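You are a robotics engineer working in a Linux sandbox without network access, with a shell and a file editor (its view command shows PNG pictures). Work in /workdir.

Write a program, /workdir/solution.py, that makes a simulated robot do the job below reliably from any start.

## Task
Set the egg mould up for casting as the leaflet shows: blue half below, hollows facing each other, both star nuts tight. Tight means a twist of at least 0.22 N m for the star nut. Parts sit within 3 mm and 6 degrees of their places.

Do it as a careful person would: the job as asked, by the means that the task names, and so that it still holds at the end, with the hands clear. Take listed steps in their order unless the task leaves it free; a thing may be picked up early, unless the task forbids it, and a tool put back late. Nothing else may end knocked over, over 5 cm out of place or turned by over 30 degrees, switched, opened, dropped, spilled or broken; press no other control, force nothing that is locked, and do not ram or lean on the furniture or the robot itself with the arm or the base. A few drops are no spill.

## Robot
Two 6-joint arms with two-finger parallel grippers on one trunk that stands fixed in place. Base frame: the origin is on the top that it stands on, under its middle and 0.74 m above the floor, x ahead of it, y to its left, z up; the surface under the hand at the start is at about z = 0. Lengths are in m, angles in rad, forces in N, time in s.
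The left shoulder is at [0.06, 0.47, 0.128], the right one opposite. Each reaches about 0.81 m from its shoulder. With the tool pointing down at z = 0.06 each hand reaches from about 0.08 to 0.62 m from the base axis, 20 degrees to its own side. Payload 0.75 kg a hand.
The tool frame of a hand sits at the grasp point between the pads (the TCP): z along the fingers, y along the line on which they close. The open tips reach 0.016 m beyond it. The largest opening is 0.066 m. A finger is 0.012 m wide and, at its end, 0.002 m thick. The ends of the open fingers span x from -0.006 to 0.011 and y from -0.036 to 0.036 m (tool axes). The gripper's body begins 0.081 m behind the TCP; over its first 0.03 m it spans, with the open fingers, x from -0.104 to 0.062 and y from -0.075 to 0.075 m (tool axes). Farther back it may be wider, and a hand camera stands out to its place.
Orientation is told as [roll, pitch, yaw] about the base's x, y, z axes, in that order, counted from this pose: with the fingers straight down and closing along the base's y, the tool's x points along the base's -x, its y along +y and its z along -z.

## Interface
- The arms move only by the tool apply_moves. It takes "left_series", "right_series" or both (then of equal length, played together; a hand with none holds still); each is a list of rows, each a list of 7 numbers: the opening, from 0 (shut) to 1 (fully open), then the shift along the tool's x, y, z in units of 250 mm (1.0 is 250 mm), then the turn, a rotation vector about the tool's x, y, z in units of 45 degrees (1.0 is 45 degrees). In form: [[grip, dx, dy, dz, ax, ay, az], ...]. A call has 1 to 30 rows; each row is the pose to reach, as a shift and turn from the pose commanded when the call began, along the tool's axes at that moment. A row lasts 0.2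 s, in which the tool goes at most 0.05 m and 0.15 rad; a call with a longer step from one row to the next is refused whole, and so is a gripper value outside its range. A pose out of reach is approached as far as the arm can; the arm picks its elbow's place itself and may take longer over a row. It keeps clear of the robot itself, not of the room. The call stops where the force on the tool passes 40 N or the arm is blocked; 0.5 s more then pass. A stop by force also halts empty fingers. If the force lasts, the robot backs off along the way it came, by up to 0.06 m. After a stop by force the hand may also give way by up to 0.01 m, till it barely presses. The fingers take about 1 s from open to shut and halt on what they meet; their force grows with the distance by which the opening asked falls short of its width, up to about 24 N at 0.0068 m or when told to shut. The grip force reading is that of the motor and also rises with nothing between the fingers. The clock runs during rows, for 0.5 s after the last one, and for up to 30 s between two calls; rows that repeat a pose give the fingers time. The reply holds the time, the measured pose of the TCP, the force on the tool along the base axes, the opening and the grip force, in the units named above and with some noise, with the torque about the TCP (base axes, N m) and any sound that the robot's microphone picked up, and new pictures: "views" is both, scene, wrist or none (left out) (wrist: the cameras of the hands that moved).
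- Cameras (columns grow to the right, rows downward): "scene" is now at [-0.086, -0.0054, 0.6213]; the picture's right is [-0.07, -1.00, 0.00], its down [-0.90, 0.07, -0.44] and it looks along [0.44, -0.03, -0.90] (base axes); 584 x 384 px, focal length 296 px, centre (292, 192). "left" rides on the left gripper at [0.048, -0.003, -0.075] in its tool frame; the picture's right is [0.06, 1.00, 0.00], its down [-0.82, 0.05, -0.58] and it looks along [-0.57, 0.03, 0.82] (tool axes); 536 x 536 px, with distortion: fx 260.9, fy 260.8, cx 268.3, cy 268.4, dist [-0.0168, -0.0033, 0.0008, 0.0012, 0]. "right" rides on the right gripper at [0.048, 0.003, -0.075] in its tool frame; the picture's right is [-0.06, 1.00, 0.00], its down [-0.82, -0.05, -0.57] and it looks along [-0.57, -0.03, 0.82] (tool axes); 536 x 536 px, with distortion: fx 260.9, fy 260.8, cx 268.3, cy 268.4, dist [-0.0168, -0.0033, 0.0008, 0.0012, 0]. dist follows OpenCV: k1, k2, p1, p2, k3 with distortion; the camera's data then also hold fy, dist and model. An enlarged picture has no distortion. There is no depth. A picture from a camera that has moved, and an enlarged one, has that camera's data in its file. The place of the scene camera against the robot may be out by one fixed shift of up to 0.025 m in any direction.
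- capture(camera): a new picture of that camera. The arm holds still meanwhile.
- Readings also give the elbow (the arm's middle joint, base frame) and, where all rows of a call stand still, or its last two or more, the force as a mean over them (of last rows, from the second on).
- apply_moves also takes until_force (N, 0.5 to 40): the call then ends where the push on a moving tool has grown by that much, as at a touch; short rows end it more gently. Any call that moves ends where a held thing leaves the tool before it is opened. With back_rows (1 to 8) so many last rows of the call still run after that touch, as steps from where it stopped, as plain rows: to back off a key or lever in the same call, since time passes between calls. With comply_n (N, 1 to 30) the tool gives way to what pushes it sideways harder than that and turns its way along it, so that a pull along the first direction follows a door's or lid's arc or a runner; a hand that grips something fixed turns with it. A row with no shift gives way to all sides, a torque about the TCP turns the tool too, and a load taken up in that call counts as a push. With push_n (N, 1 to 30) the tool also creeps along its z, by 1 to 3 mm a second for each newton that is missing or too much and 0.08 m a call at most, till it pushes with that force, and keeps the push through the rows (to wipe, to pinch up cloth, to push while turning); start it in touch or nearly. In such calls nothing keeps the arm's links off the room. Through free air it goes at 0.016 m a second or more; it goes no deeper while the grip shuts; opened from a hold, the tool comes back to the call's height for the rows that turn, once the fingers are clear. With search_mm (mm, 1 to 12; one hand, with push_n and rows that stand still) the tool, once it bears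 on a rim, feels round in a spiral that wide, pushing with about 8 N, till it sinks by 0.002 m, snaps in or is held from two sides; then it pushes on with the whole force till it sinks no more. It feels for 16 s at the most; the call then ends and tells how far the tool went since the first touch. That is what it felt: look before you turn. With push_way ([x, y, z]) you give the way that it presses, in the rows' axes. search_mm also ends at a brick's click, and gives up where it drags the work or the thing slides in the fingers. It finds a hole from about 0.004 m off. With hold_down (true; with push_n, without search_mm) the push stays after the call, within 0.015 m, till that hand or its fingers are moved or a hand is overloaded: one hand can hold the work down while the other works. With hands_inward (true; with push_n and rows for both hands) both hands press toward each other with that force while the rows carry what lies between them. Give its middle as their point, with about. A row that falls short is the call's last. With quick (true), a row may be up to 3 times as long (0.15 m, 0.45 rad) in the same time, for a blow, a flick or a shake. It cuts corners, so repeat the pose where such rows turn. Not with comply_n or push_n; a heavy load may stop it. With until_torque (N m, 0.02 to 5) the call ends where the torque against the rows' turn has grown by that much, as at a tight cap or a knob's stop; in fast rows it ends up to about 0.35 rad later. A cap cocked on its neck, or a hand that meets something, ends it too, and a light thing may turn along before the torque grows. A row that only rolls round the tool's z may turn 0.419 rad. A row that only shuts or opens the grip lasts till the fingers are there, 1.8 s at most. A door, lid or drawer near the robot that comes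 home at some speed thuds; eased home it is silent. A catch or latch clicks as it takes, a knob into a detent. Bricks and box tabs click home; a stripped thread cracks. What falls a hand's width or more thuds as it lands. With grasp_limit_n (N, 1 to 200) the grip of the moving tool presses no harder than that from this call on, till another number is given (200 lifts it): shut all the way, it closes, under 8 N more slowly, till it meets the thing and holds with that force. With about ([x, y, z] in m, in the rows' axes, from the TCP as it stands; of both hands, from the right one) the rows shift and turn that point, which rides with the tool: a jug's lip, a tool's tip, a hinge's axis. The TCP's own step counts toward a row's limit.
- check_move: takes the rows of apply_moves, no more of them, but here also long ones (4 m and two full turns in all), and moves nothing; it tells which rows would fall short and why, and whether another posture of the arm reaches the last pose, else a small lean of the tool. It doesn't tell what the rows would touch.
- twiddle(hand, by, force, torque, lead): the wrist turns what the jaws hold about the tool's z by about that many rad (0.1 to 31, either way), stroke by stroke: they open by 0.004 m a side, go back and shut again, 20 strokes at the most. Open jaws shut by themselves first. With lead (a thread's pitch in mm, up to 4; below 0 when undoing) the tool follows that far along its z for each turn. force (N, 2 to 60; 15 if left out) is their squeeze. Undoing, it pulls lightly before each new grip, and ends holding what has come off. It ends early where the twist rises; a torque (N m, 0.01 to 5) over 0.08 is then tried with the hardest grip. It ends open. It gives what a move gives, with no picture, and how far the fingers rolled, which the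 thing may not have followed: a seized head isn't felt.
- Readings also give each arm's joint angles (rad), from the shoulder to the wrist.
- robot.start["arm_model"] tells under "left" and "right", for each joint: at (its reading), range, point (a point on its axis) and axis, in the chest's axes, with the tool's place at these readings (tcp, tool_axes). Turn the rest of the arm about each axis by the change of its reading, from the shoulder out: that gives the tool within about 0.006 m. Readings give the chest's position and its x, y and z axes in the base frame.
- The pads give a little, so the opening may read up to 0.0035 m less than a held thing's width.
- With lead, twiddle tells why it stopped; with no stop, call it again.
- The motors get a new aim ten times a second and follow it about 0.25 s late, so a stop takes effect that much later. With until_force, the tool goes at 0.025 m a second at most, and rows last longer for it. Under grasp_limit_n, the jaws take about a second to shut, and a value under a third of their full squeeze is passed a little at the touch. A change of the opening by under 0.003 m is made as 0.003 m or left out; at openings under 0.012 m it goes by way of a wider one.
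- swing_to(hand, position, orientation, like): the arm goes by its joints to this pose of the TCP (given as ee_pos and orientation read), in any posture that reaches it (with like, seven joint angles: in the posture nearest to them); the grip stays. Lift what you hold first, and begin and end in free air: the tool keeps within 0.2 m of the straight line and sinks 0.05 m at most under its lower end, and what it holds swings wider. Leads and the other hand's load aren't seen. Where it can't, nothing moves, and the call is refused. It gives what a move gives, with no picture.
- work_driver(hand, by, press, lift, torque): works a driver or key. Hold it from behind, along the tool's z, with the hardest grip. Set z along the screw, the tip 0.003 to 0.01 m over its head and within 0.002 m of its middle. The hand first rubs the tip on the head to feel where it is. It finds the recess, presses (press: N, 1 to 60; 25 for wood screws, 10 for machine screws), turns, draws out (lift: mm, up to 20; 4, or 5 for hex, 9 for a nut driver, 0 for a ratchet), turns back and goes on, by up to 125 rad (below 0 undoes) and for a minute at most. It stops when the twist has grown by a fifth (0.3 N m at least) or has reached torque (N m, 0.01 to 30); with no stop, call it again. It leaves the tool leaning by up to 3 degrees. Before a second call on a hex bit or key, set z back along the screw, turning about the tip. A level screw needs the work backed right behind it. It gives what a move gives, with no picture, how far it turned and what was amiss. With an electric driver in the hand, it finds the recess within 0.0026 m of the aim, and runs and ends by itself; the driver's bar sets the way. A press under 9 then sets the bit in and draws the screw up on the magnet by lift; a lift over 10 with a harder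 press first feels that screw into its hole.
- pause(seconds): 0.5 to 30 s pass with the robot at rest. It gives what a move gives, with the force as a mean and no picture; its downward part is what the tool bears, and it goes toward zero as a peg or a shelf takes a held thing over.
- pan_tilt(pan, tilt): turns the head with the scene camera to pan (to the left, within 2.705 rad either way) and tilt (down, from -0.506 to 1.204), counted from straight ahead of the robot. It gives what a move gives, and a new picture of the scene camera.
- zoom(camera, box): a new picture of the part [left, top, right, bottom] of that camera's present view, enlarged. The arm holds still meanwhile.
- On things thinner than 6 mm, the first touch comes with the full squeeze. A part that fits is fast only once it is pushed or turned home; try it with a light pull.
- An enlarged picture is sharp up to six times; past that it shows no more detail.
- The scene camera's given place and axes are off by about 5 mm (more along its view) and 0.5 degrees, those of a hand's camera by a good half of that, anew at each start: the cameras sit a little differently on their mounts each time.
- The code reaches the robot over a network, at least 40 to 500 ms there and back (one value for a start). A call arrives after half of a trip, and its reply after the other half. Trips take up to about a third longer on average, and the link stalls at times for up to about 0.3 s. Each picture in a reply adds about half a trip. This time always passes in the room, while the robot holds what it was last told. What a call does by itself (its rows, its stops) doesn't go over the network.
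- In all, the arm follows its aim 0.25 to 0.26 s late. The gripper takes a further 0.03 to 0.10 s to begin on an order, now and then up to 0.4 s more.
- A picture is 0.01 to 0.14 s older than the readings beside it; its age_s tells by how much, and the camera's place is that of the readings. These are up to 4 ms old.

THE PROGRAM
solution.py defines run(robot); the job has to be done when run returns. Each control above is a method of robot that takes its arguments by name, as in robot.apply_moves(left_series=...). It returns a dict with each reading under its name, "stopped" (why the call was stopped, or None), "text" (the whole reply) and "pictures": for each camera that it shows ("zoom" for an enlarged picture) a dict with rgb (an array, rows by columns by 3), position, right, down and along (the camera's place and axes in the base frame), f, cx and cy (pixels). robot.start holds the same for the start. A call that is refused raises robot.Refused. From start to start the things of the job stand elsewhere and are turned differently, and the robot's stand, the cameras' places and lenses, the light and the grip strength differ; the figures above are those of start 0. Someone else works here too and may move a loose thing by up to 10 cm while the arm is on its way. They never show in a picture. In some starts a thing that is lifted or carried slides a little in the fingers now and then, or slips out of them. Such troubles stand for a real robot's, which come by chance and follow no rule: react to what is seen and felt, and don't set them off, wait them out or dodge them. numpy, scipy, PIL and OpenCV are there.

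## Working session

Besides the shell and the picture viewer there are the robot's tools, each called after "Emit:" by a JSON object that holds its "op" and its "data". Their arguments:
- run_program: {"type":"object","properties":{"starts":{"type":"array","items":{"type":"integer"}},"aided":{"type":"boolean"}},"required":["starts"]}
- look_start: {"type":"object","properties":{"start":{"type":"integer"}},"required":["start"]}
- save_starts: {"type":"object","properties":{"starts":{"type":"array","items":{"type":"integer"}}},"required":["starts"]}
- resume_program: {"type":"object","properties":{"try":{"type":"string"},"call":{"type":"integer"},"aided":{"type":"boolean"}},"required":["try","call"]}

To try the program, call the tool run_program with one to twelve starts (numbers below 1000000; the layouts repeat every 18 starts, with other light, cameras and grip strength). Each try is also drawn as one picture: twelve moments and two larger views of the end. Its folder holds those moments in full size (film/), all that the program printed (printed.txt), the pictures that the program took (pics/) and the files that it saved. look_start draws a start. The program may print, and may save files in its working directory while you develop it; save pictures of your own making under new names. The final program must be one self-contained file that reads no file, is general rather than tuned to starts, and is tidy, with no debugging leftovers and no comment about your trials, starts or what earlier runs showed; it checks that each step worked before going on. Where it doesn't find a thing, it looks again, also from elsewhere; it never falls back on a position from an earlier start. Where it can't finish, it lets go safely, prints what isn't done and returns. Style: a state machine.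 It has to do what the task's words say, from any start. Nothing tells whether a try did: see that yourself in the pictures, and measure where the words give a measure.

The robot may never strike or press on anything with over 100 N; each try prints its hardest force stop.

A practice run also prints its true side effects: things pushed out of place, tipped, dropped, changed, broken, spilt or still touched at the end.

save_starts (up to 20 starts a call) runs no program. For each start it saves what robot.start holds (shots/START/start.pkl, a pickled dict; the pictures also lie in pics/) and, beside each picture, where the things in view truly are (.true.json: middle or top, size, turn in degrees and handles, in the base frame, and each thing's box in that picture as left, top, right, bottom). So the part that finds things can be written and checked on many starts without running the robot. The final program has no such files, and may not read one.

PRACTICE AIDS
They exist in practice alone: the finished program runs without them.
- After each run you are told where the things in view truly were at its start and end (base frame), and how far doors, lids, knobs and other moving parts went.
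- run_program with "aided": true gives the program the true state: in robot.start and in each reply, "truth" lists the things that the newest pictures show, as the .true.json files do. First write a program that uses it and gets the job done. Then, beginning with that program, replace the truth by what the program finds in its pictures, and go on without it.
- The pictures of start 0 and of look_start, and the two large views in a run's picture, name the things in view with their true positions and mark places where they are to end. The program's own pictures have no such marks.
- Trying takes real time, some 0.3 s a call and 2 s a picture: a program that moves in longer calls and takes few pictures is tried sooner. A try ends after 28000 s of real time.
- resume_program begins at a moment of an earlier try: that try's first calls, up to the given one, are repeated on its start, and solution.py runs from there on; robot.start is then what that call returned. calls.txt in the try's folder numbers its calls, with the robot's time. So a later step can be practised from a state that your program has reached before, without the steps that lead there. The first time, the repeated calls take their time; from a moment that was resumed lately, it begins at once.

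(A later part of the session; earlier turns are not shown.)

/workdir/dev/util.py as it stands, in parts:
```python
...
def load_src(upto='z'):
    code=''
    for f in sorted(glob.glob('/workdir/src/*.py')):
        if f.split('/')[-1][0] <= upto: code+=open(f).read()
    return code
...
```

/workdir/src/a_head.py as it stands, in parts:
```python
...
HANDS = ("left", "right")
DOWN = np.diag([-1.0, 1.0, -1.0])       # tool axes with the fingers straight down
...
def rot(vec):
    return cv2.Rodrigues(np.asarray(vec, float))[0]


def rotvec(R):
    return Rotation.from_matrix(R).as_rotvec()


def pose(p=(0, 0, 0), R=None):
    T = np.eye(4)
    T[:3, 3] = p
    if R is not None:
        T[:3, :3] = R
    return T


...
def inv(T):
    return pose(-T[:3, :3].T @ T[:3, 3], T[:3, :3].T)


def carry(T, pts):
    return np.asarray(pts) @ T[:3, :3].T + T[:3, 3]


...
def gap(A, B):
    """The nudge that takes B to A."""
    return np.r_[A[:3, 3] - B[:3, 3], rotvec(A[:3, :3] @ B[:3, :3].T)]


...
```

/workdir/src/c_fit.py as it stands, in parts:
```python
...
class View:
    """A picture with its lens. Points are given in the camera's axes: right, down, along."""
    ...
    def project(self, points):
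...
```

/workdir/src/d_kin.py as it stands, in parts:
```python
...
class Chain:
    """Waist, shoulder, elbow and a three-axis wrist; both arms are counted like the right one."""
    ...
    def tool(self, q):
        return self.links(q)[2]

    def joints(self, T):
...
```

```bash
cd /workdir; python3 - <<'E'
import pickle,numpy as np
np.set_printoptions(precision=1,suppress=True,linewidth=220,formatter={'float':lambda x:f'{x:6.1f}'})
for d in ('006_start2','006_start6'):
    log=pickle.load(open(f'runs/{d}/log.pkl','rb'))
    print(d)
    for tag,t,x in log[:76]:
        if tag.startswith('creep') and d.endswith('6'): continue
        if len(x)<2: continue
        print(f'{tag:9s}{t:6.1f}',*[f"{(x[h][0]-x[h][1])*1e3} F{np.array(x[h][2])}" for h in ('left','right')])
E
```

```text
006_start2
swing       3.5 [  -3.4  -16.6    0.5    0.0   -4.9    0.6] F[   3.7   -2.3    0.3] [   0.9  -14.2   -0.6    2.0   -4.2   -3.8] F[   2.9    0.5    0.8]
up          4.7 [   4.8  -20.1    4.1    2.5   -9.5    4.1] F[   2.0   -2.3    0.9] [   6.0  -19.1    2.1    1.6   -7.5    2.8] F[   2.2    2.6    1.1]
pause       6.6 [   4.5  -18.1    2.4    1.5   -8.7    4.3] F[   2.1   -1.4    0.5] [   5.6  -15.0   -0.7   -0.4   -4.6    4.2] F[   2.7    2.2   -0.1]
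pause      10.4 [   4.2  -16.5    0.7    1.5   -8.6    4.0] F[   2.2   -2.1    0.3] [   5.6  -13.9   -2.0   -0.4   -4.5    4.2] F[   1.8    1.2    0.1]
down       11.7 [  -5.2   -1.3  -16.9   -3.3    4.2   -6.2] F[  -2.6    2.2   -1.8] [  -2.3    5.4  -17.0   -3.2    4.6   -3.3] F[  -1.8   -1.0   -0.9]
pause      13.5 [  -5.5   -1.7  -13.3   -1.2    1.0   -7.1] F[  -2.5    2.9   -0.8] [  -1.6    3.0  -13.2   -3.1    1.2    1.4] F[  -1.8   -0.6   -0.7]
up         14.7 [   7.8  -16.1    0.2   -0.5   -5.6    6.4] F[   3.3   -1.9    0.6] [   6.0   -7.9   -4.5    2.8   -5.3    8.4] F[   2.1    1.3    0.8]
down       16.0 [  -0.9   -2.0  -15.5   -4.3    6.5   -4.5] F[  -3.1    0.6   -1.4] [  -1.0    2.2  -15.3   -2.2    5.1   -5.3] F[  -2.4   -0.7   -2.2]
swing      17.6 [  -2.7   -1.9  -18.2   -2.2    4.1   -5.2] F[  -4.0    2.2   -1.0] [  -0.4   -0.1  -11.5   -2.1    0.6    0.2] F[  -2.4   -0.2   -1.2]
swing      19.3 [  -2.3   -3.9  -14.8   -2.2    2.6   -4.8] F[  -3.2    3.1   -1.1] [   2.1   -1.3  -16.8   -2.0    4.2    3.6] F[  -2.9   -1.5    0.1]
up         20.7 [   2.8  -28.7    2.9    3.9   -9.8    3.9] F[   5.0   -2.0   -0.8] [   2.1  -27.0   -0.1    3.9   -8.3   -0.7] F[   3.3    2.2    0.6]
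pause      22.6 [   2.2  -26.0   -0.8    4.0   -6.8    2.4] F[   4.8   -2.6   -0.2] [   2.0  -26.6   -0.3    3.9   -8.5   -0.8] F[   4.0    1.0    0.3]
pause      26.4 [   1.7  -23.5   -3.5    4.1   -4.6    2.0] F[   3.9   -0.7    0.7] [   1.7  -23.6   -3.7    4.1   -5.1   -1.1] F[   3.0    2.2    0.0]
down       27.6 [  -2.9   -1.2  -18.4   -3.2    0.7   -3.1] F[  -4.4    2.4   -0.8] [  -3.5   -1.2  -15.6   -0.1    2.8   -5.4] F[  -2.7   -1.4   -0.4]
pause      29.5 [  -2.8   -2.2  -16.4   -3.2   -0.4   -3.0] F[  -2.8    1.5   -0.2] [  -2.9   -1.9  -15.0   -0.0    2.9   -0.9] F[  -2.2   -2.0   -0.6]
up         30.7 [   2.4  -31.0    3.6    4.9   -7.3    3.3] F[   4.1   -2.6    0.4] [  -1.8  -27.8    1.1    7.0   -9.0    1.5] F[   4.6    3.3    0.3]
down       31.9 [  -0.6   -2.0  -17.0   -5.2    5.0   -1.2] F[  -3.8    1.8   -1.3] [  -2.5   -3.8  -17.9   -2.1    7.7   -2.0] F[  -1.9   -2.9   -1.3]
creepup    33.0 [   0.5   -7.5  -12.5   -1.6   -1.0    1.8] F[  -2.2    2.0   -1.8] [  -1.1   -9.1  -12.7   -0.6    0.8   -0.1] F[  -3.6   -0.9   -0.8]
creepup    34.0 [   1.6  -11.7   -8.9   -0.1   -3.3    3.4] F[  -3.5    1.6   -0.2] [  -0.1  -12.4  -10.7    0.9    1.1    1.5] F[  -0.8    0.6    0.8]
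creepup    35.1 [   3.6  -14.6   -7.6    0.4   -0.8    6.1] F[   1.2   -1.8    0.4] [   0.9  -16.9   -7.6    2.4   -0.5    2.9] F[  -0.4    0.3   -0.5]
creepup    36.1 [   4.0  -18.5   -5.2    1.9   -2.3    7.0] F[   1.1   -1.5    0.4] [   1.9  -20.8   -4.9    3.9   -2.3    4.4] F[  -0.2    0.1   -0.2]
creepup    37.2 [   1.4  -22.7   -2.5    3.3   -3.8    4.9] F[   1.1   -0.6    0.4] [   2.0  -25.5   -1.1    0.2   -4.4    2.3] F[   2.8    2.7   -0.6]
creepup    38.2 [   2.1  -24.6   -3.2    2.7   -1.1   -1.3] F[   4.5   -2.7    1.4] [   3.6  -29.3    1.5   -0.4   -6.1    2.0] F[   3.8    2.0    0.3]
creepup    39.3 [   2.9  -28.5   -1.2    4.2   -2.3    0.0] F[   4.0   -2.4    0.6] [   4.0  -29.6    1.0    1.1   -4.3    2.9] F[   3.9    2.1    0.3]
creepup    40.4 [   2.8  -28.1   -1.6    4.6   -3.2   -0.3] F[   3.9   -2.6   -0.1] [   3.2  -30.4   -0.2    2.6   -4.3    4.6] F[   3.5    2.1   -0.5]
creepup    41.5 [   2.1  -29.6   -1.5    4.1   -2.8   -0.0] F[   3.8   -3.1   -0.8] [   2.2  -26.6   -1.8    4.1   -5.5    4.0] F[   3.3    2.0   -0.3]
creepup    42.5 [   3.4  -30.8    1.6    3.5   -4.7    0.3] F[   4.6   -2.1   -0.8] [   0.4  -29.2   -0.9    5.6   -4.8    2.8] F[   3.0    1.6   -0.3]
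creepup    43.8 [   3.7  -28.1   -0.2    2.0   -2.5    2.9] F[   4.5   -3.1   -0.1] [   2.3  -22.1   -6.3    0.0    0.7    1.1] F[   1.6    1.1   -0.7]
creepup    44.8 [   3.0  -30.6    2.0    2.5   -3.1    3.0] F[   4.1   -2.7    0.6] [   1.0  -24.9   -4.4    1.6    0.6    2.3] F[   4.7    3.1    0.2]
creepdown  45.8 [   2.8  -24.3   -3.6   -2.0    0.3    1.2] F[   3.3   -1.0   -0.8] [  -0.0  -20.2   -7.4    0.0   -0.0    0.8] F[   0.0    0.7   -1.1]
creepdown  46.9 [   1.7  -19.8   -6.5   -3.5    1.6   -0.4] F[   2.6   -0.9    0.5] [   0.2  -16.1   -9.1   -1.5    0.5   -1.5] F[   0.5    0.6   -1.1]
creepdown  47.9 [   0.8  -14.9   -9.6   -5.1    1.8   -1.8] F[  -1.7    0.5   -1.9] [   0.9  -12.2  -10.8   -3.0    1.2   -1.4] F[  -1.0    0.6   -0.5]
creepdown  49.0 [  -0.3  -11.0  -11.5   -6.6    2.9   -3.5] F[  -2.4    1.2   -1.5] [  -0.9   -8.3  -10.7   -0.4   -1.8   -3.8] F[  -1.7   -1.7   -1.5]
creepdown  50.0 [  -0.6   -7.1  -13.2   -8.1    3.6   -4.2] F[  -0.6    0.2   -1.0] [  -2.0   -4.6  -12.1   -1.9   -1.1   -5.4] F[  -2.8   -1.5   -0.6]
creepdown  51.1 [  -1.8   -6.6   -8.5   -5.5   -4.7   -0.2] F[  -3.6    1.1   -1.2] [  -0.4   -2.8  -14.0   -3.4    0.9    3.8] F[  -2.6   -2.6   -1.2]
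creepdown  52.1 [  -0.7   -5.2  -10.6   -7.0   -2.1    1.4] F[  -2.9    1.6    0.4] [  -0.2   -3.1  -13.1   -4.9    1.2    3.5] F[  -3.3   -2.2   -1.4]
creepdown  53.3 [  -2.1   -7.6  -11.5    2.8    0.2   -2.3] F[  -3.3    2.9   -0.6] [  -0.7   -6.8  -10.9   -1.3   -1.3    3.1] F[  -1.3   -1.3   -0.8]
creepdown  54.3 [  -3.0   -4.0  -13.2    1.3    1.2   -3.7] F[  -2.2    0.9    0.8] [  -1.3   -3.1  -13.1   -2.8    2.1    2.0] F[  -0.7    0.1    1.8]
creepdown  55.4 [  -3.9   -6.6  -12.8    0.8    1.4   -3.4] F[  -4.1    1.7   -1.3] [   0.6   -3.3  -15.0   -4.2    3.3    3.4] F[  -3.2   -2.0   -1.1]
creepdown  56.4 [  -4.6   -1.9  -16.0   -0.6    4.9   -4.6] F[  -3.2    2.2   -1.6] [  -0.5    0.3  -16.9   -5.7    4.6    1.8] F[  -3.5   -1.2   -0.1]
creepdown  57.4 [  -1.8    0.9  -17.2   -2.1    6.3   -4.2] F[  -2.2    1.5    0.1] [  -1.4   -4.2  -13.6   -3.1   -0.2   -0.6] F[  -2.9   -2.6   -0.9]
swing      59.3 [  -2.7    0.9  -29.3   -2.1   14.4   -5.7] F[  -6.6    4.3   -1.8] [  -1.1   -5.0  -13.5   -3.1    0.6   -0.4] F[  -2.1   -2.6   -1.4]
swing      61.2 [  -2.4   -1.9  -24.1   -2.1   12.0   -5.5] F[  -6.1    3.3   -1.7] [  -0.4   -6.5  -13.0   -3.0    0.5    0.5] F[  -4.9   -3.6   -0.9]
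up         62.5 [   3.5  -40.2    2.7    5.2   -8.3    0.8] F[   7.2   -3.8    1.4] [  -0.3  -47.7   15.0    5.1  -15.0   -0.3] F[   7.5    5.4    1.3]
pause      64.3 [   3.6  -39.8    2.9    3.2   -8.8    0.9] F[   5.9   -4.5    1.0] [  -0.3  -45.1   11.9    5.2  -12.6   -0.2] F[   6.5    3.7   -0.2]
pause      68.2 [   2.9  -38.1    1.9    3.2   -7.6    2.3] F[   5.0   -2.8    1.7] [   0.2  -42.4    4.7   -0.8   -7.7   -1.4] F[   3.6    3.1   -0.7]
down       69.4 [   4.6   -7.7   -8.5   -5.1   -2.8   -3.6] F[  -6.1    4.2   -0.9] [   1.0   -5.0  -16.5   -7.0    7.6   -3.1] F[  -5.9   -2.9   -1.9]
pause      71.2 [   4.1   -9.4   -4.1   -3.1   -5.4   -4.0] F[  -6.2    2.9   -2.4] [   1.1   -5.5  -16.1   -7.0    7.6   -1.1] F[  -3.3   -2.7   -0.6]
up         72.5 [   3.0  -45.9   22.0    3.3  -19.0    4.9] F[   7.9   -4.1    1.3] [  -1.7  -42.6    0.9    6.0   -6.3    3.7] F[   4.2    3.3   -0.5]
down       73.7 [   1.2   -8.3  -10.8   -6.1   -1.9   -4.0] F[  -5.8    3.2   -2.1] [   0.6  -11.4   -3.6   -2.0   -1.0   -2.5] F[  -5.1   -2.5    0.2]
creepup    74.8 [   2.0  -13.5   -5.9   -3.5   -6.6   -0.7] F[  -6.7    4.0   -1.9] [   0.9  -15.8   -0.7    1.5   -2.5   -0.6] F[  -1.5   -1.6   -0.9]
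creepup    75.8 [   3.1  -18.2   -1.8   -2.0   -9.0    0.9] F[  -1.8    1.1   -0.9] [   1.0  -19.8   -0.5    2.9   -2.7    0.0] F[   2.9    1.7    1.0]
creepup    76.9 [   4.0  -22.7    1.8   -0.6  -11.2    2.3] F[  -2.5    0.6   -1.3] [   1.6  -22.0   -3.5    4.4   -0.5    1.1] F[   1.1    0.6   -0.1]
creepup    77.9 [   4.6  -26.7   -0.2   -1.0   -3.1    3.4] F[   5.6   -3.8    2.1] [  -0.3  -27.0    1.3    5.9   -5.3   -0.3] F[   1.3    0.9   -0.2]
creepup    79.0 [   5.3  -30.1    1.0    0.4   -3.8    4.5] F[   2.6   -2.1    0.1] [   1.0  -30.1    2.6    0.4   -6.5    1.2] F[   0.0    0.0   -0.1]
creepup    80.0 [   5.9  -33.9    3.8    1.9   -6.8    5.6] F[   0.5    0.0   -1.4] [   1.7  -34.9   -1.8    1.9   -4.2    2.5] F[   6.6    3.1    1.7]
creepup    81.1 [   5.6  -37.5    5.8   -0.6   -8.3    5.8] F[   5.6   -4.0    0.1] [   2.7  -37.8   -0.7    3.4   -5.5    4.0] F[   2.3    2.0   -1.4]
creepup    82.2 [   5.4  -38.1    1.7    1.9   -4.5    6.2] F[   7.4   -4.0    0.8] [   1.9  -35.6   -2.7    2.9   -3.6    5.7] F[   7.9    4.7    0.9]
creepup    83.2 [   3.1  -39.7    1.6    2.4   -2.8    4.4] F[   6.3   -4.3    1.1] [   1.6  -36.7   -4.4    4.3   -2.8    3.9] F[  -0.2    0.1   -2.5]
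creepup    84.3 [   3.8  -41.2    4.4    3.9   -5.0    3.6] F[   5.3   -3.3   -0.5] [   1.5  -41.9    1.9    5.8   -6.9    4.3] F[   1.4    0.0   -2.2]
creepup    85.4 [   3.8  -39.5    6.4    0.4   -8.7    3.9] F[   7.8   -4.8    0.9] [  -0.4  -38.3    1.1    6.3   -6.6   -4.1] F[   6.7    4.9    0.6]
creepup    86.6 [   4.4  -42.3    8.1    1.9  -10.6    3.0] F[   7.1   -4.7    1.3] [   1.4  -41.5    3.8    2.8  -10.0   -2.0] F[   0.0    0.5   -1.0]
creepdown  87.6 [   3.1  -35.2    1.8   -0.6   -3.4    1.3] F[   6.4   -4.0    1.2] [   0.3  -35.1   -1.2    1.3   -6.3   -3.6] F[   7.0    3.5    1.1]
creepdown  88.8 [   2.2  -29.9   -9.6   -1.1    4.7    0.0] F[  -0.1   -1.3   -1.9] [  -0.4  -32.6   -2.2   -1.2   -3.9   -4.8] F[   4.2    2.8    0.1]
creepdown  89.8 [   1.2  -26.8   -7.1    1.3   -2.9   -1.6] F[   4.2   -2.2    1.3] [  -0.7  -29.4   -3.0   -0.7   -5.4   -5.5] F[  -2.1   -1.5   -1.7]
creepdown  90.8 [   0.2  -21.4  -11.7   -0.1    4.3   -3.0] F[   5.5   -3.4    0.3] [  -1.8  -25.1   -4.7   -0.2   -5.0   -7.2] F[   1.0    0.6    0.0]
creepdown  91.9 [  -0.9  -18.8  -11.6   -1.6    2.5   -4.6] F[   0.3    0.1   -0.8] [  -2.2  -18.7  -11.0   -0.6   -0.2   -1.0] F[   0.3    1.9    0.0]
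creepdown  92.9 [  -1.8  -14.3  -14.5   -3.1    4.0   -6.0] F[   1.9   -0.4    1.0] [  -3.0  -14.8  -13.2   -2.1    1.2   -2.2] F[   1.0    1.0    0.3]
creepdown  94.0 [  -2.3   -9.6  -13.6   -4.6   -0.6   -7.2] F[  -2.4    2.6   -0.3] [  -2.4  -10.5  -13.1   -1.6   -1.4   -2.2] F[  -4.4   -2.9   -0.6]
creepdown  95.2 [  -0.7   -6.4  -13.7   -4.1   -0.8   -6.0] F[  -1.2    0.7    0.4] [  -1.6   -7.3  -12.0   -3.1   -1.6   -3.9] F[  -3.9   -1.2   -1.0]
creepdown  96.3 [  -1.5   -2.9  -15.9   -0.6    0.9   -5.1] F[  -3.3    2.5   -0.9] [  -0.8   -4.4  -13.2   -4.6   -0.3   -3.6] F[  -4.6   -2.6   -1.1]
creepdown  97.3 [  -1.8   -7.3  -15.0   -0.1    0.3   -5.9] F[  -6.4    4.3   -1.4] [  -0.7   -0.4  -16.1   -6.0    5.6   -3.9] F[  -2.0   -1.6    0.7]
creepdown  98.3 [  -2.8   -5.1  -15.6   -1.6    1.8   -7.4] F[  -5.5    4.1   -0.6] [  -2.5  -12.2   -2.8   -1.6   -4.0   -6.2] F[  -5.2   -2.8   -1.4]
creepdown  99.4 [  -2.3   -6.0  -13.1   -4.1    1.2   -5.5] F[  -6.3    3.9   -1.7] [  -2.1   -7.8   -6.2   -3.1    0.1   -6.2] F[   0.8    0.4    1.7]
swing     101.2 [  -2.5  -39.4    2.1   -0.8  -10.7    1.9] F[   6.7   -4.0    0.7] [  -1.6   -9.7   -4.2   -3.1   -2.1   -5.8] F[   0.3   -0.1    1.1]
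006_start6
swing       3.4 [  -2.8  -13.7   -2.0   -0.0   -1.2   -0.8] F[   3.8   -2.0    0.1] [   3.6  -18.7    4.1   -2.1   -6.4    0.3] F[   3.4    1.2    0.4]
up          4.6 [   3.4  -15.4   -0.6    3.7   -6.7    5.5] F[   1.8   -1.9    1.7] [   2.3  -15.0    3.4    4.8  -12.1    5.8] F[   2.4    2.0    1.4]
pause       6.5 [   3.4  -15.7   -1.8    2.6   -6.1    4.9] F[   3.0   -2.3    0.5] [   1.9  -14.3    1.7    4.8  -11.1    5.5] F[   2.7    1.1    0.8]
pause      10.3 [   2.3  -15.1   -3.0    3.7   -5.6    4.4] F[   1.9   -0.6    0.6] [   1.4   -7.7   -4.0    4.4   -3.7   -2.6] F[   3.2    1.6    0.0]
down       11.5 [  -2.7   -1.5  -16.7   -5.4    2.2   -4.1] F[  -2.1    1.1   -1.2] [  -1.4    3.2  -18.3   -2.2    1.1   -2.8] F[  -1.6   -2.0   -1.0]
pause      13.4 [  -3.2   -2.1  -15.2   -4.3    1.2   -4.9] F[  -1.8    0.3   -0.9] [  -1.5    2.9  -16.6   -0.1   -0.3   -3.5] F[  -2.6   -1.9   -0.6]
up         14.6 [   6.3  -12.8   -1.8    3.8   -5.2    8.4] F[   3.0   -1.6    1.7] [   6.9  -11.1   -1.5    1.8   -6.9    4.6] F[   2.9    1.9    0.2]
down       15.9 [  -5.6    2.4  -19.4   -3.2    3.0   -2.6] F[  -1.8    1.4   -2.0] [  -0.0    3.1  -16.1   -3.2   -1.0   -0.0] F[  -2.5   -0.8   -1.6]
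swing      17.6 [   1.7   -4.4  -16.4   -3.1    2.9    2.5] F[  -3.6    2.2   -1.7] [   0.6    2.9  -14.9   -1.1   -2.0   -0.1] F[  -1.8   -1.5   -1.3]
swing      19.2 [   1.5   -6.6  -12.7   -3.1    1.3    2.2] F[  -3.4    1.7   -1.5] [   3.1   -3.0  -17.3   -2.0    2.3    5.6] F[  -3.1   -2.3   -1.0]
up         20.6 [   3.9  -29.6    5.1    4.1   -7.1    3.0] F[   3.4   -2.9    0.8] [  -0.7  -28.7    1.2    5.1   -6.0   -1.7] F[   4.5    2.9    0.0]
pause      22.4 [   3.6  -28.9    4.5    4.1   -7.2    2.7] F[   3.4   -2.0    1.1] [  -1.3  -24.4   -2.1    3.4    0.2   -3.6] F[   3.9    2.7   -0.4]
pause      26.2 [   3.0  -28.1    3.8    4.1   -7.2    2.1] F[   3.4   -1.9   -1.2] [  -1.3  -23.1   -3.4    3.4    0.3   -3.7] F[   3.0    1.6    0.0]
down       27.5 [  -2.9   -0.4  -23.0   -2.2    9.4   -7.3] F[  -3.1    2.9   -0.7] [  -5.6   -4.0  -15.3   -2.3    3.3  -12.0] F[  -2.8   -2.3   -0.9]
pause      29.4 [  -2.6   -1.6  -21.0   -2.2    8.6   -7.1] F[  -3.8    1.5   -1.6] [  -5.2   -4.9  -14.4   -2.2    3.3   -9.7] F[  -2.5   -1.8   -1.3]
up         30.6 [   2.5  -28.2   -0.3    2.9   -5.0    2.1] F[   4.6   -1.9    0.4] [   2.7  -26.9    0.7    2.2   -3.2    0.6] F[   3.4    2.4    1.0]
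down       31.9 [  -1.8   -5.8  -14.1   -5.2    4.0   -1.5] F[  -2.9    2.3   -0.2] [  -0.7    0.6  -23.7   -4.1    9.1    0.4] F[  -3.9   -2.1   -1.4]
swing      59.3 [   1.5   -1.8  -17.6   -7.0    5.4    3.3] F[  -8.4    4.6    1.3] [  -0.5   -5.3  -11.0   -4.2    0.3   -1.5] F[  -0.7   -0.7    0.7]
swing      61.2 [   1.3   -4.6  -15.0   -7.0    3.6    1.1] F[  -5.9    2.8   -2.4] [   0.6   -3.5  -18.5   -2.1    6.0   -3.5] F[  -6.7   -4.3   -0.6]
up         62.5 [   8.0  -34.6   -3.2    3.5   -2.6   -5.5] F[   8.3   -4.9    1.2] [  -0.1  -39.0    2.7    1.3   -6.5    3.3] F[   7.1    4.2    0.7]
pause      64.3 [   7.1  -33.4   -4.8    1.5   -2.2   -4.3] F[   5.7   -3.3    1.3] [  -0.4  -36.2   -0.9    1.4   -3.6    2.1] F[   4.3    2.8    0.3]
pause      68.2 [   5.4  -32.5   -4.3    1.5   -1.6   -2.1] F[   5.2   -2.7   -0.1] [  -0.8  -33.7   -2.3    1.5   -2.7    1.8] F[   3.0    2.5   -0.8]
down       69.4 [   1.6   -3.6  -23.8   -3.1   10.4   -3.5] F[  -5.9    4.2   -1.7] [   1.1   -7.8  -11.7   -5.1   -1.5   -6.1] F[  -6.0   -3.6   -1.7]
pause      71.2 [   1.6   -4.3  -22.2   -3.1    9.5   -3.5] F[  -6.8    3.2   -1.9] [   1.0   -6.5  -13.7   -5.1    1.2   -6.1] F[  -5.7   -3.6   -0.3]
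up         72.5 [   5.8  -39.8    1.5    8.3   -4.4   -3.8] F[   6.8   -3.2    0.7] [  -1.8  -39.2    2.3    3.3   -4.9    5.7] F[   6.6    5.8    1.2]
down       73.8 [  -0.8   -6.0  -15.5   -0.1    5.5   -7.8] F[  -7.2    4.1   -2.0] [  -1.0   -4.9  -19.1   -0.1    5.0   -3.0] F[  -6.1   -3.6   -1.5]
swing     101.1 [  -0.4  -16.2   -3.3    3.8  -15.2   19.7] F[  -2.7    1.0    7.0] [  -3.0   -4.2  -16.2   -2.0    8.5   -3.1] F[  -0.7   -0.3    0.7]
```

```bash
cd /workdir; python3 - <<'E'
exec(open('/workdir/dev/util.py').read()); exec(load_src('d'))
np.set_printoptions(precision=1,suppress=True,linewidth=220,formatter={'float':lambda x:f'{x:6.1f}'})
st=pickle.load(open('shots/2/start.pkl','rb')); C={h:Chain(st['arm_model'][h],st['chest position']) for h in HANDS}
log=pickle.load(open(f'runs/006_start6/log.pkl','rb'))
prev=None
for tag,t,x in log[1:46]:
    s=''
    for h in HANDS:
        qc,q=x[h][:2]; g=gap(C[h].tool(qc),C[h].tool(q)); R=rot((0,0,-q[0]))
        s+=f" {R@g[:3]*1e3}{R@g[3:]*1e3} dq{(q-prev[h][1])*1e3 if prev and h=='left' else ''}"
    print(f'{tag:9s}',s); prev=x
E
```

```text
swing      [   0.7   -0.7    4.0][  -0.0  -17.0   -2.0] dq [  -0.1    0.5    3.5][  -2.0  -21.0    4.0] dq
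up         [   1.3    1.5    4.0][   3.7  -22.4   -3.5] dq[  43.7  -48.3   48.5   46.3  -44.6   43.7] [   1.3    1.4    2.8][   4.6  -23.5   -5.5] dq
pause      [   1.6    1.3    4.4][   2.6  -23.3   -2.6] dq[   0.0    0.3    1.2    1.1   -0.6    0.6] [   1.6    1.3    3.1][   4.6  -23.5   -5.5] dq
pause      [   1.9    1.2    4.6][   3.6  -23.4   -3.5] dq[   1.1   -0.6    1.2   -1.1   -0.5    0.5] [   1.8    1.2    3.1][   4.0  -15.4    2.5] dq
down       [   4.5   -1.7    5.1][  -5.1  -16.0    3.0] dq[ -45.0   36.4  -36.2  -41.0   42.2  -41.6] [   5.2   -0.8    4.4][  -2.0  -14.0    2.0] dq
pause      [   4.2   -1.6    4.8][  -4.1  -16.0    3.0] dq[   0.5    0.6   -1.6   -1.0    1.0    0.9] [   5.0   -0.4    4.0][  -0.0  -14.0    2.0] dq
up         [   1.4    2.2    3.7][   3.9  -19.4   -3.5] dq[  40.4  -39.3   36.6   41.9  -43.5   36.7] [   1.7    2.0    3.2][   1.9  -19.3    1.4] dq
down       [   5.1   -2.0    4.9][  -3.1  -14.0   -2.0] dq[ -38.1   34.8  -32.4  -43.0   41.8  -39.0] [   4.9   -0.6    3.8][  -3.0  -14.0    1.0] dq
swing      [   3.9    0.1    6.5][  -3.0  -18.0    0.0] dq[  -7.4  488.5 -547.5   -0.1   63.0   -5.1] [   4.8   -0.0    3.5][  -1.0  -14.0    1.0] dq
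swing      [   3.2   -0.0    6.3][  -3.0  -18.0    0.0] dq[   0.3    2.2   -3.8    0.0    1.5    0.3] [   4.3    0.9    6.2][  -1.9  -18.0   -2.0] dq
up         [  -0.4    2.3   10.3][   4.0  -31.5   -0.5] dq[  47.6  -27.0   32.2   42.8  -41.6   49.2] [   0.5    0.7   11.1][   4.8  -33.5   -0.5] dq
pause      [  -0.2    2.2   10.2][   4.0  -31.5   -0.5] dq[   0.3   -0.7    0.6   -0.0    0.1    0.3] [   0.3    0.1   10.3][   3.2  -26.4    1.4] dq
pause      [   0.0    2.0   10.1][   4.0  -31.5   -0.5] dq[   0.5   -0.8    0.8   -0.0    0.0    0.6] [   0.6    0.1   10.2][   3.2  -26.4    1.4] dq
down       [   4.5   -1.6    6.8][  -2.1  -14.0    5.0] dq[ -44.1   22.3  -23.3  -43.7   33.4  -40.5] [   3.5   -2.7    6.0][  -2.1  -16.0    7.0] dq
pause      [   4.1   -1.5    6.7][  -2.1  -14.0    5.0] dq[  -0.3    1.2   -2.0   -0.0    0.8   -0.2] [   3.3   -2.5    6.1][  -2.1  -16.0    5.0] dq
up         [   0.7    1.5   11.3][   2.9  -33.4   -0.6] dq[  44.9  -23.4   29.3   44.9  -36.4   40.8] [   0.1    1.5   10.5][   2.1  -29.3    1.4] dq
down       [   3.1   -1.7    6.4][  -5.0  -16.0    1.0] dq[ -45.7   27.6  -36.1  -41.9   41.0  -46.4] [   4.8   -1.1    6.6][  -4.0  -14.0    0.0] dq
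creepup    [   2.5   -1.0    7.4][  -3.6  -19.0   -0.8] dq[  -0.1    0.5   -0.4   -0.0   -0.1   -1.1] [   3.7   -0.0    6.3][  -1.6  -18.0    1.1] dq
creepup    [   2.7   -0.3    8.1][  -2.1  -25.0   -1.7] dq[  -0.1   -0.3    0.1   -0.0    3.2   -0.1] [   3.1    0.6    7.0][  -0.1  -21.0    0.3] dq
creepup    [   0.7    0.5    9.0][   1.3  -21.0   -1.6] dq[   0.8    0.6   -0.8   -2.0   -6.7    2.3] [   2.4    0.8    7.8][  -0.7  -24.0   -0.6] dq
creepup    [   0.4    0.1    9.9][   2.7  -24.0   -2.5] dq[   2.7   -0.6    0.8    0.0   -0.2    2.6] [   1.8    1.1    8.6][   0.8  -26.0   -1.5] dq
creepup    [   0.2    0.3   10.7][   2.2  -27.0   -3.4] dq[   0.2   -0.6    0.8    2.1   -0.2   -0.3] [   0.4    0.9    9.2][   2.2  -25.0   -2.4] dq
creepup    [  -0.2    1.2   11.5][   1.7  -29.9   -3.3] dq[  -1.5   -0.5    0.3    2.1    0.2   -1.0] [  -0.0    1.1   10.1][   3.7  -27.9   -3.3] dq
creepup    [   0.2    1.8   11.4][   3.1  -32.9    0.8] dq[   0.3   -3.3    1.2    0.1    2.1    5.3] [  -0.1    1.2   10.9][   5.1  -29.9   -4.2] dq
creepup    [   0.1    0.7   11.5][   4.4  -30.9    3.9] dq[   4.4   -5.0    4.4    0.0   -4.5    8.4] [  -0.1    0.9   10.5][   0.6  -26.9    1.9] dq
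creepup    [   0.6    0.2   11.2][   0.9  -30.8    4.0] dq[   0.5   -6.0    4.1    5.1   -1.2    0.2] [  -0.4    1.5   11.0][   2.1  -29.8    1.0] dq
creepup    [   0.2    0.8   11.9][   2.4  -33.8    3.1] dq[   0.2   -0.2   -0.0    0.0    0.3    0.2] [  -0.6    1.5   11.1][   4.5  -31.8    2.1] dq
creepup    [  -0.1    1.4   12.6][   3.9  -35.8    0.2] dq[   0.3   -1.4    1.2   -0.0   -0.8   -1.7] [  -0.7    1.3   10.6][   2.1  -27.7    2.2] dq
creepup    [   0.0    1.2   10.6][   3.5  -30.7   -0.7] dq[   1.1   -9.4    3.1    1.9   -1.8    0.6] [  -0.8    1.4   10.6][   1.6  -28.7    0.3] dq
creepdown  [   0.5    0.5    9.7][   2.0  -27.7    0.2] dq[   0.2   -0.2   -0.0   -0.0    0.3    0.2] [  -0.2    0.7    9.8][   0.1  -25.7    1.2] dq
creepdown  [   0.7   -0.3    8.7][   0.6  -21.8    1.1] dq[   0.2   -1.0    1.0   -0.1   -3.0    0.2] [   0.3    0.0    8.8][  -1.4  -22.7    2.1] dq
creepdown  [   1.8   -0.9    7.8][  -0.9  -21.8    2.0] dq[  -0.2   -0.3    0.1    0.1    3.2   -0.1] [   1.2   -0.5    8.0][  -0.9  -21.8    3.0] dq
creepdown  [   2.1   -1.0    6.8][  -2.4  -18.8    2.9] dq[  -1.6    0.4   -0.8    0.0    0.5   -1.6] [   1.6   -1.1    6.8][  -2.4  -18.8    3.9] dq
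creepdown  [   3.0   -1.4    5.2][  -1.9  -18.8    4.8] dq[   0.3   -0.1   -2.6   -2.0    5.8    1.9] [   2.0   -1.4    6.0][  -3.8  -15.8    4.8] dq
creepdown  [   3.2   -2.1    4.8][  -3.4  -17.9    5.7] dq[   0.0    2.4   -1.5    0.0    1.1    0.0] [   2.7   -0.6    5.1][   1.7  -13.9    1.7] dq
creepdown  [   3.3   -2.4    5.0][  -5.9  -16.8    5.6] dq[  -1.5    3.3   -0.6    1.1   -0.6   -2.8] [   3.3   -0.4    4.6][  -1.8  -14.9    2.6] dq
creepdown  [   2.9   -1.5    5.7][  -4.2  -16.9   -1.5] dq[  -2.4    6.2   -3.3   -3.1    0.2   -9.6] [   3.6   -0.9    5.0][  -3.2  -13.9    3.5] dq
creepdown  [   2.9   -1.4    4.5][  -5.7  -15.9   -0.6] dq[  -2.1    2.2   -4.1   -0.0    3.9   -2.0] [   3.4   -1.2    5.3][  -0.7  -19.0   -2.6] dq
creepdown  [   3.2   -1.5    5.2][  -6.1  -17.0    0.3] dq[  -1.1    4.3   -0.4   -1.0    0.1   -0.8] [   3.3   -1.8    4.4][  -2.2  -15.0   -1.7] dq
creepdown  [   3.5   -1.3    4.4][  -7.6  -14.0    1.2] dq[  -2.1    0.5   -0.7   -0.0    0.2   -2.1] [   3.5   -0.9    6.0][  -1.6  -20.0    1.1] dq
creepdown  [   3.3   -1.5    5.9][  -7.0  -16.0    2.1] dq[  -0.3    7.4   -1.8   -2.1   -0.5    0.2] [   3.7   -1.0    5.6][  -3.0  -20.0    2.0] dq
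swing      [   2.3   -0.6    6.2][  -7.0  -14.0   -2.0] dq[  -1.7  483.9 -766.9   -0.3  281.0   -3.7] [   2.9   -1.0    5.3][  -4.0  -16.0    2.0] dq
swing      [   2.1   -0.7    6.9][  -7.0  -16.0    0.1] dq[   0.2    2.8   -2.6    0.0    1.8    2.2] [   2.3   -0.1    7.4][  -2.0  -16.0    4.0] dq
up         [   0.5    4.9   19.4][   3.5  -40.6   13.4] dq[  43.3  -19.9   38.2   39.6  -43.8   56.5] [   0.2    0.2   19.9][   1.4  -42.5   -3.7] dq
pause      [   0.8    4.0   19.2][   1.5  -40.5   11.3] dq[   0.9   -1.3    1.7    2.0   -0.4   -1.1] [   0.4    0.1   19.5][   1.5  -40.5   -2.7] dq
```

```bash
cd /workdir; cat > dev/e5.py <<'E'
import pickle
def rd(r,h): return pose(r[h+'_ee_pos'],Rotation.from_euler('xyz',r[h+'_orientation']).as_matrix()@DOWN)
def run(robot):
    st=robot.start; C={h:Chain(st['arm_model'][h],st['chest position']) for h in HANDS}
    kw={}
    for h,s in (('left',1),('right',-1)):
        A=rd(st,h); q0=C[h].joints(A); q1=C[h].joints(pose((0.26,s*0.48,0.30),DOWN))
        T=[inv(A)@C[h].tool(q0+(q1-q0)*min(1,(i+1)/22)) for i in range(23)]
        kw[h+'_series']=[[1.0,*map(float,t[:3,3]/.25),*map(float,rotvec(t[:3,:3])/(np.pi/4))] for t in T]
    r=robot.apply_moves(**kw,views='wrist')
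    r=robot.pan_tilt(pan=0.0,tilt=0.95)
    v=View(r['pictures']['scene'])
    px=v.project(carry(inv(v.given),[(x,y,0) for x in (-0.03,0.74) for y in (-0.62,0.55)]))
    top,bot=max(0,px[:,1].min()),min(384,px[:,1].max())
    w=225; hh=w*384/584
    for y in np.linspace(top,bot-hh,2):
        for x in np.linspace(0,584-w,3):
            robot.zoom(camera='scene',box=[int(x),int(y),int(x+w),int(y+hh)])
    print(int(top),int(bot))
E
cat src/a_head.py src/b_shapes.py src/c_fit.py src/d_kin.py dev/e5.py > solution.py
```

```text
(no output)
```

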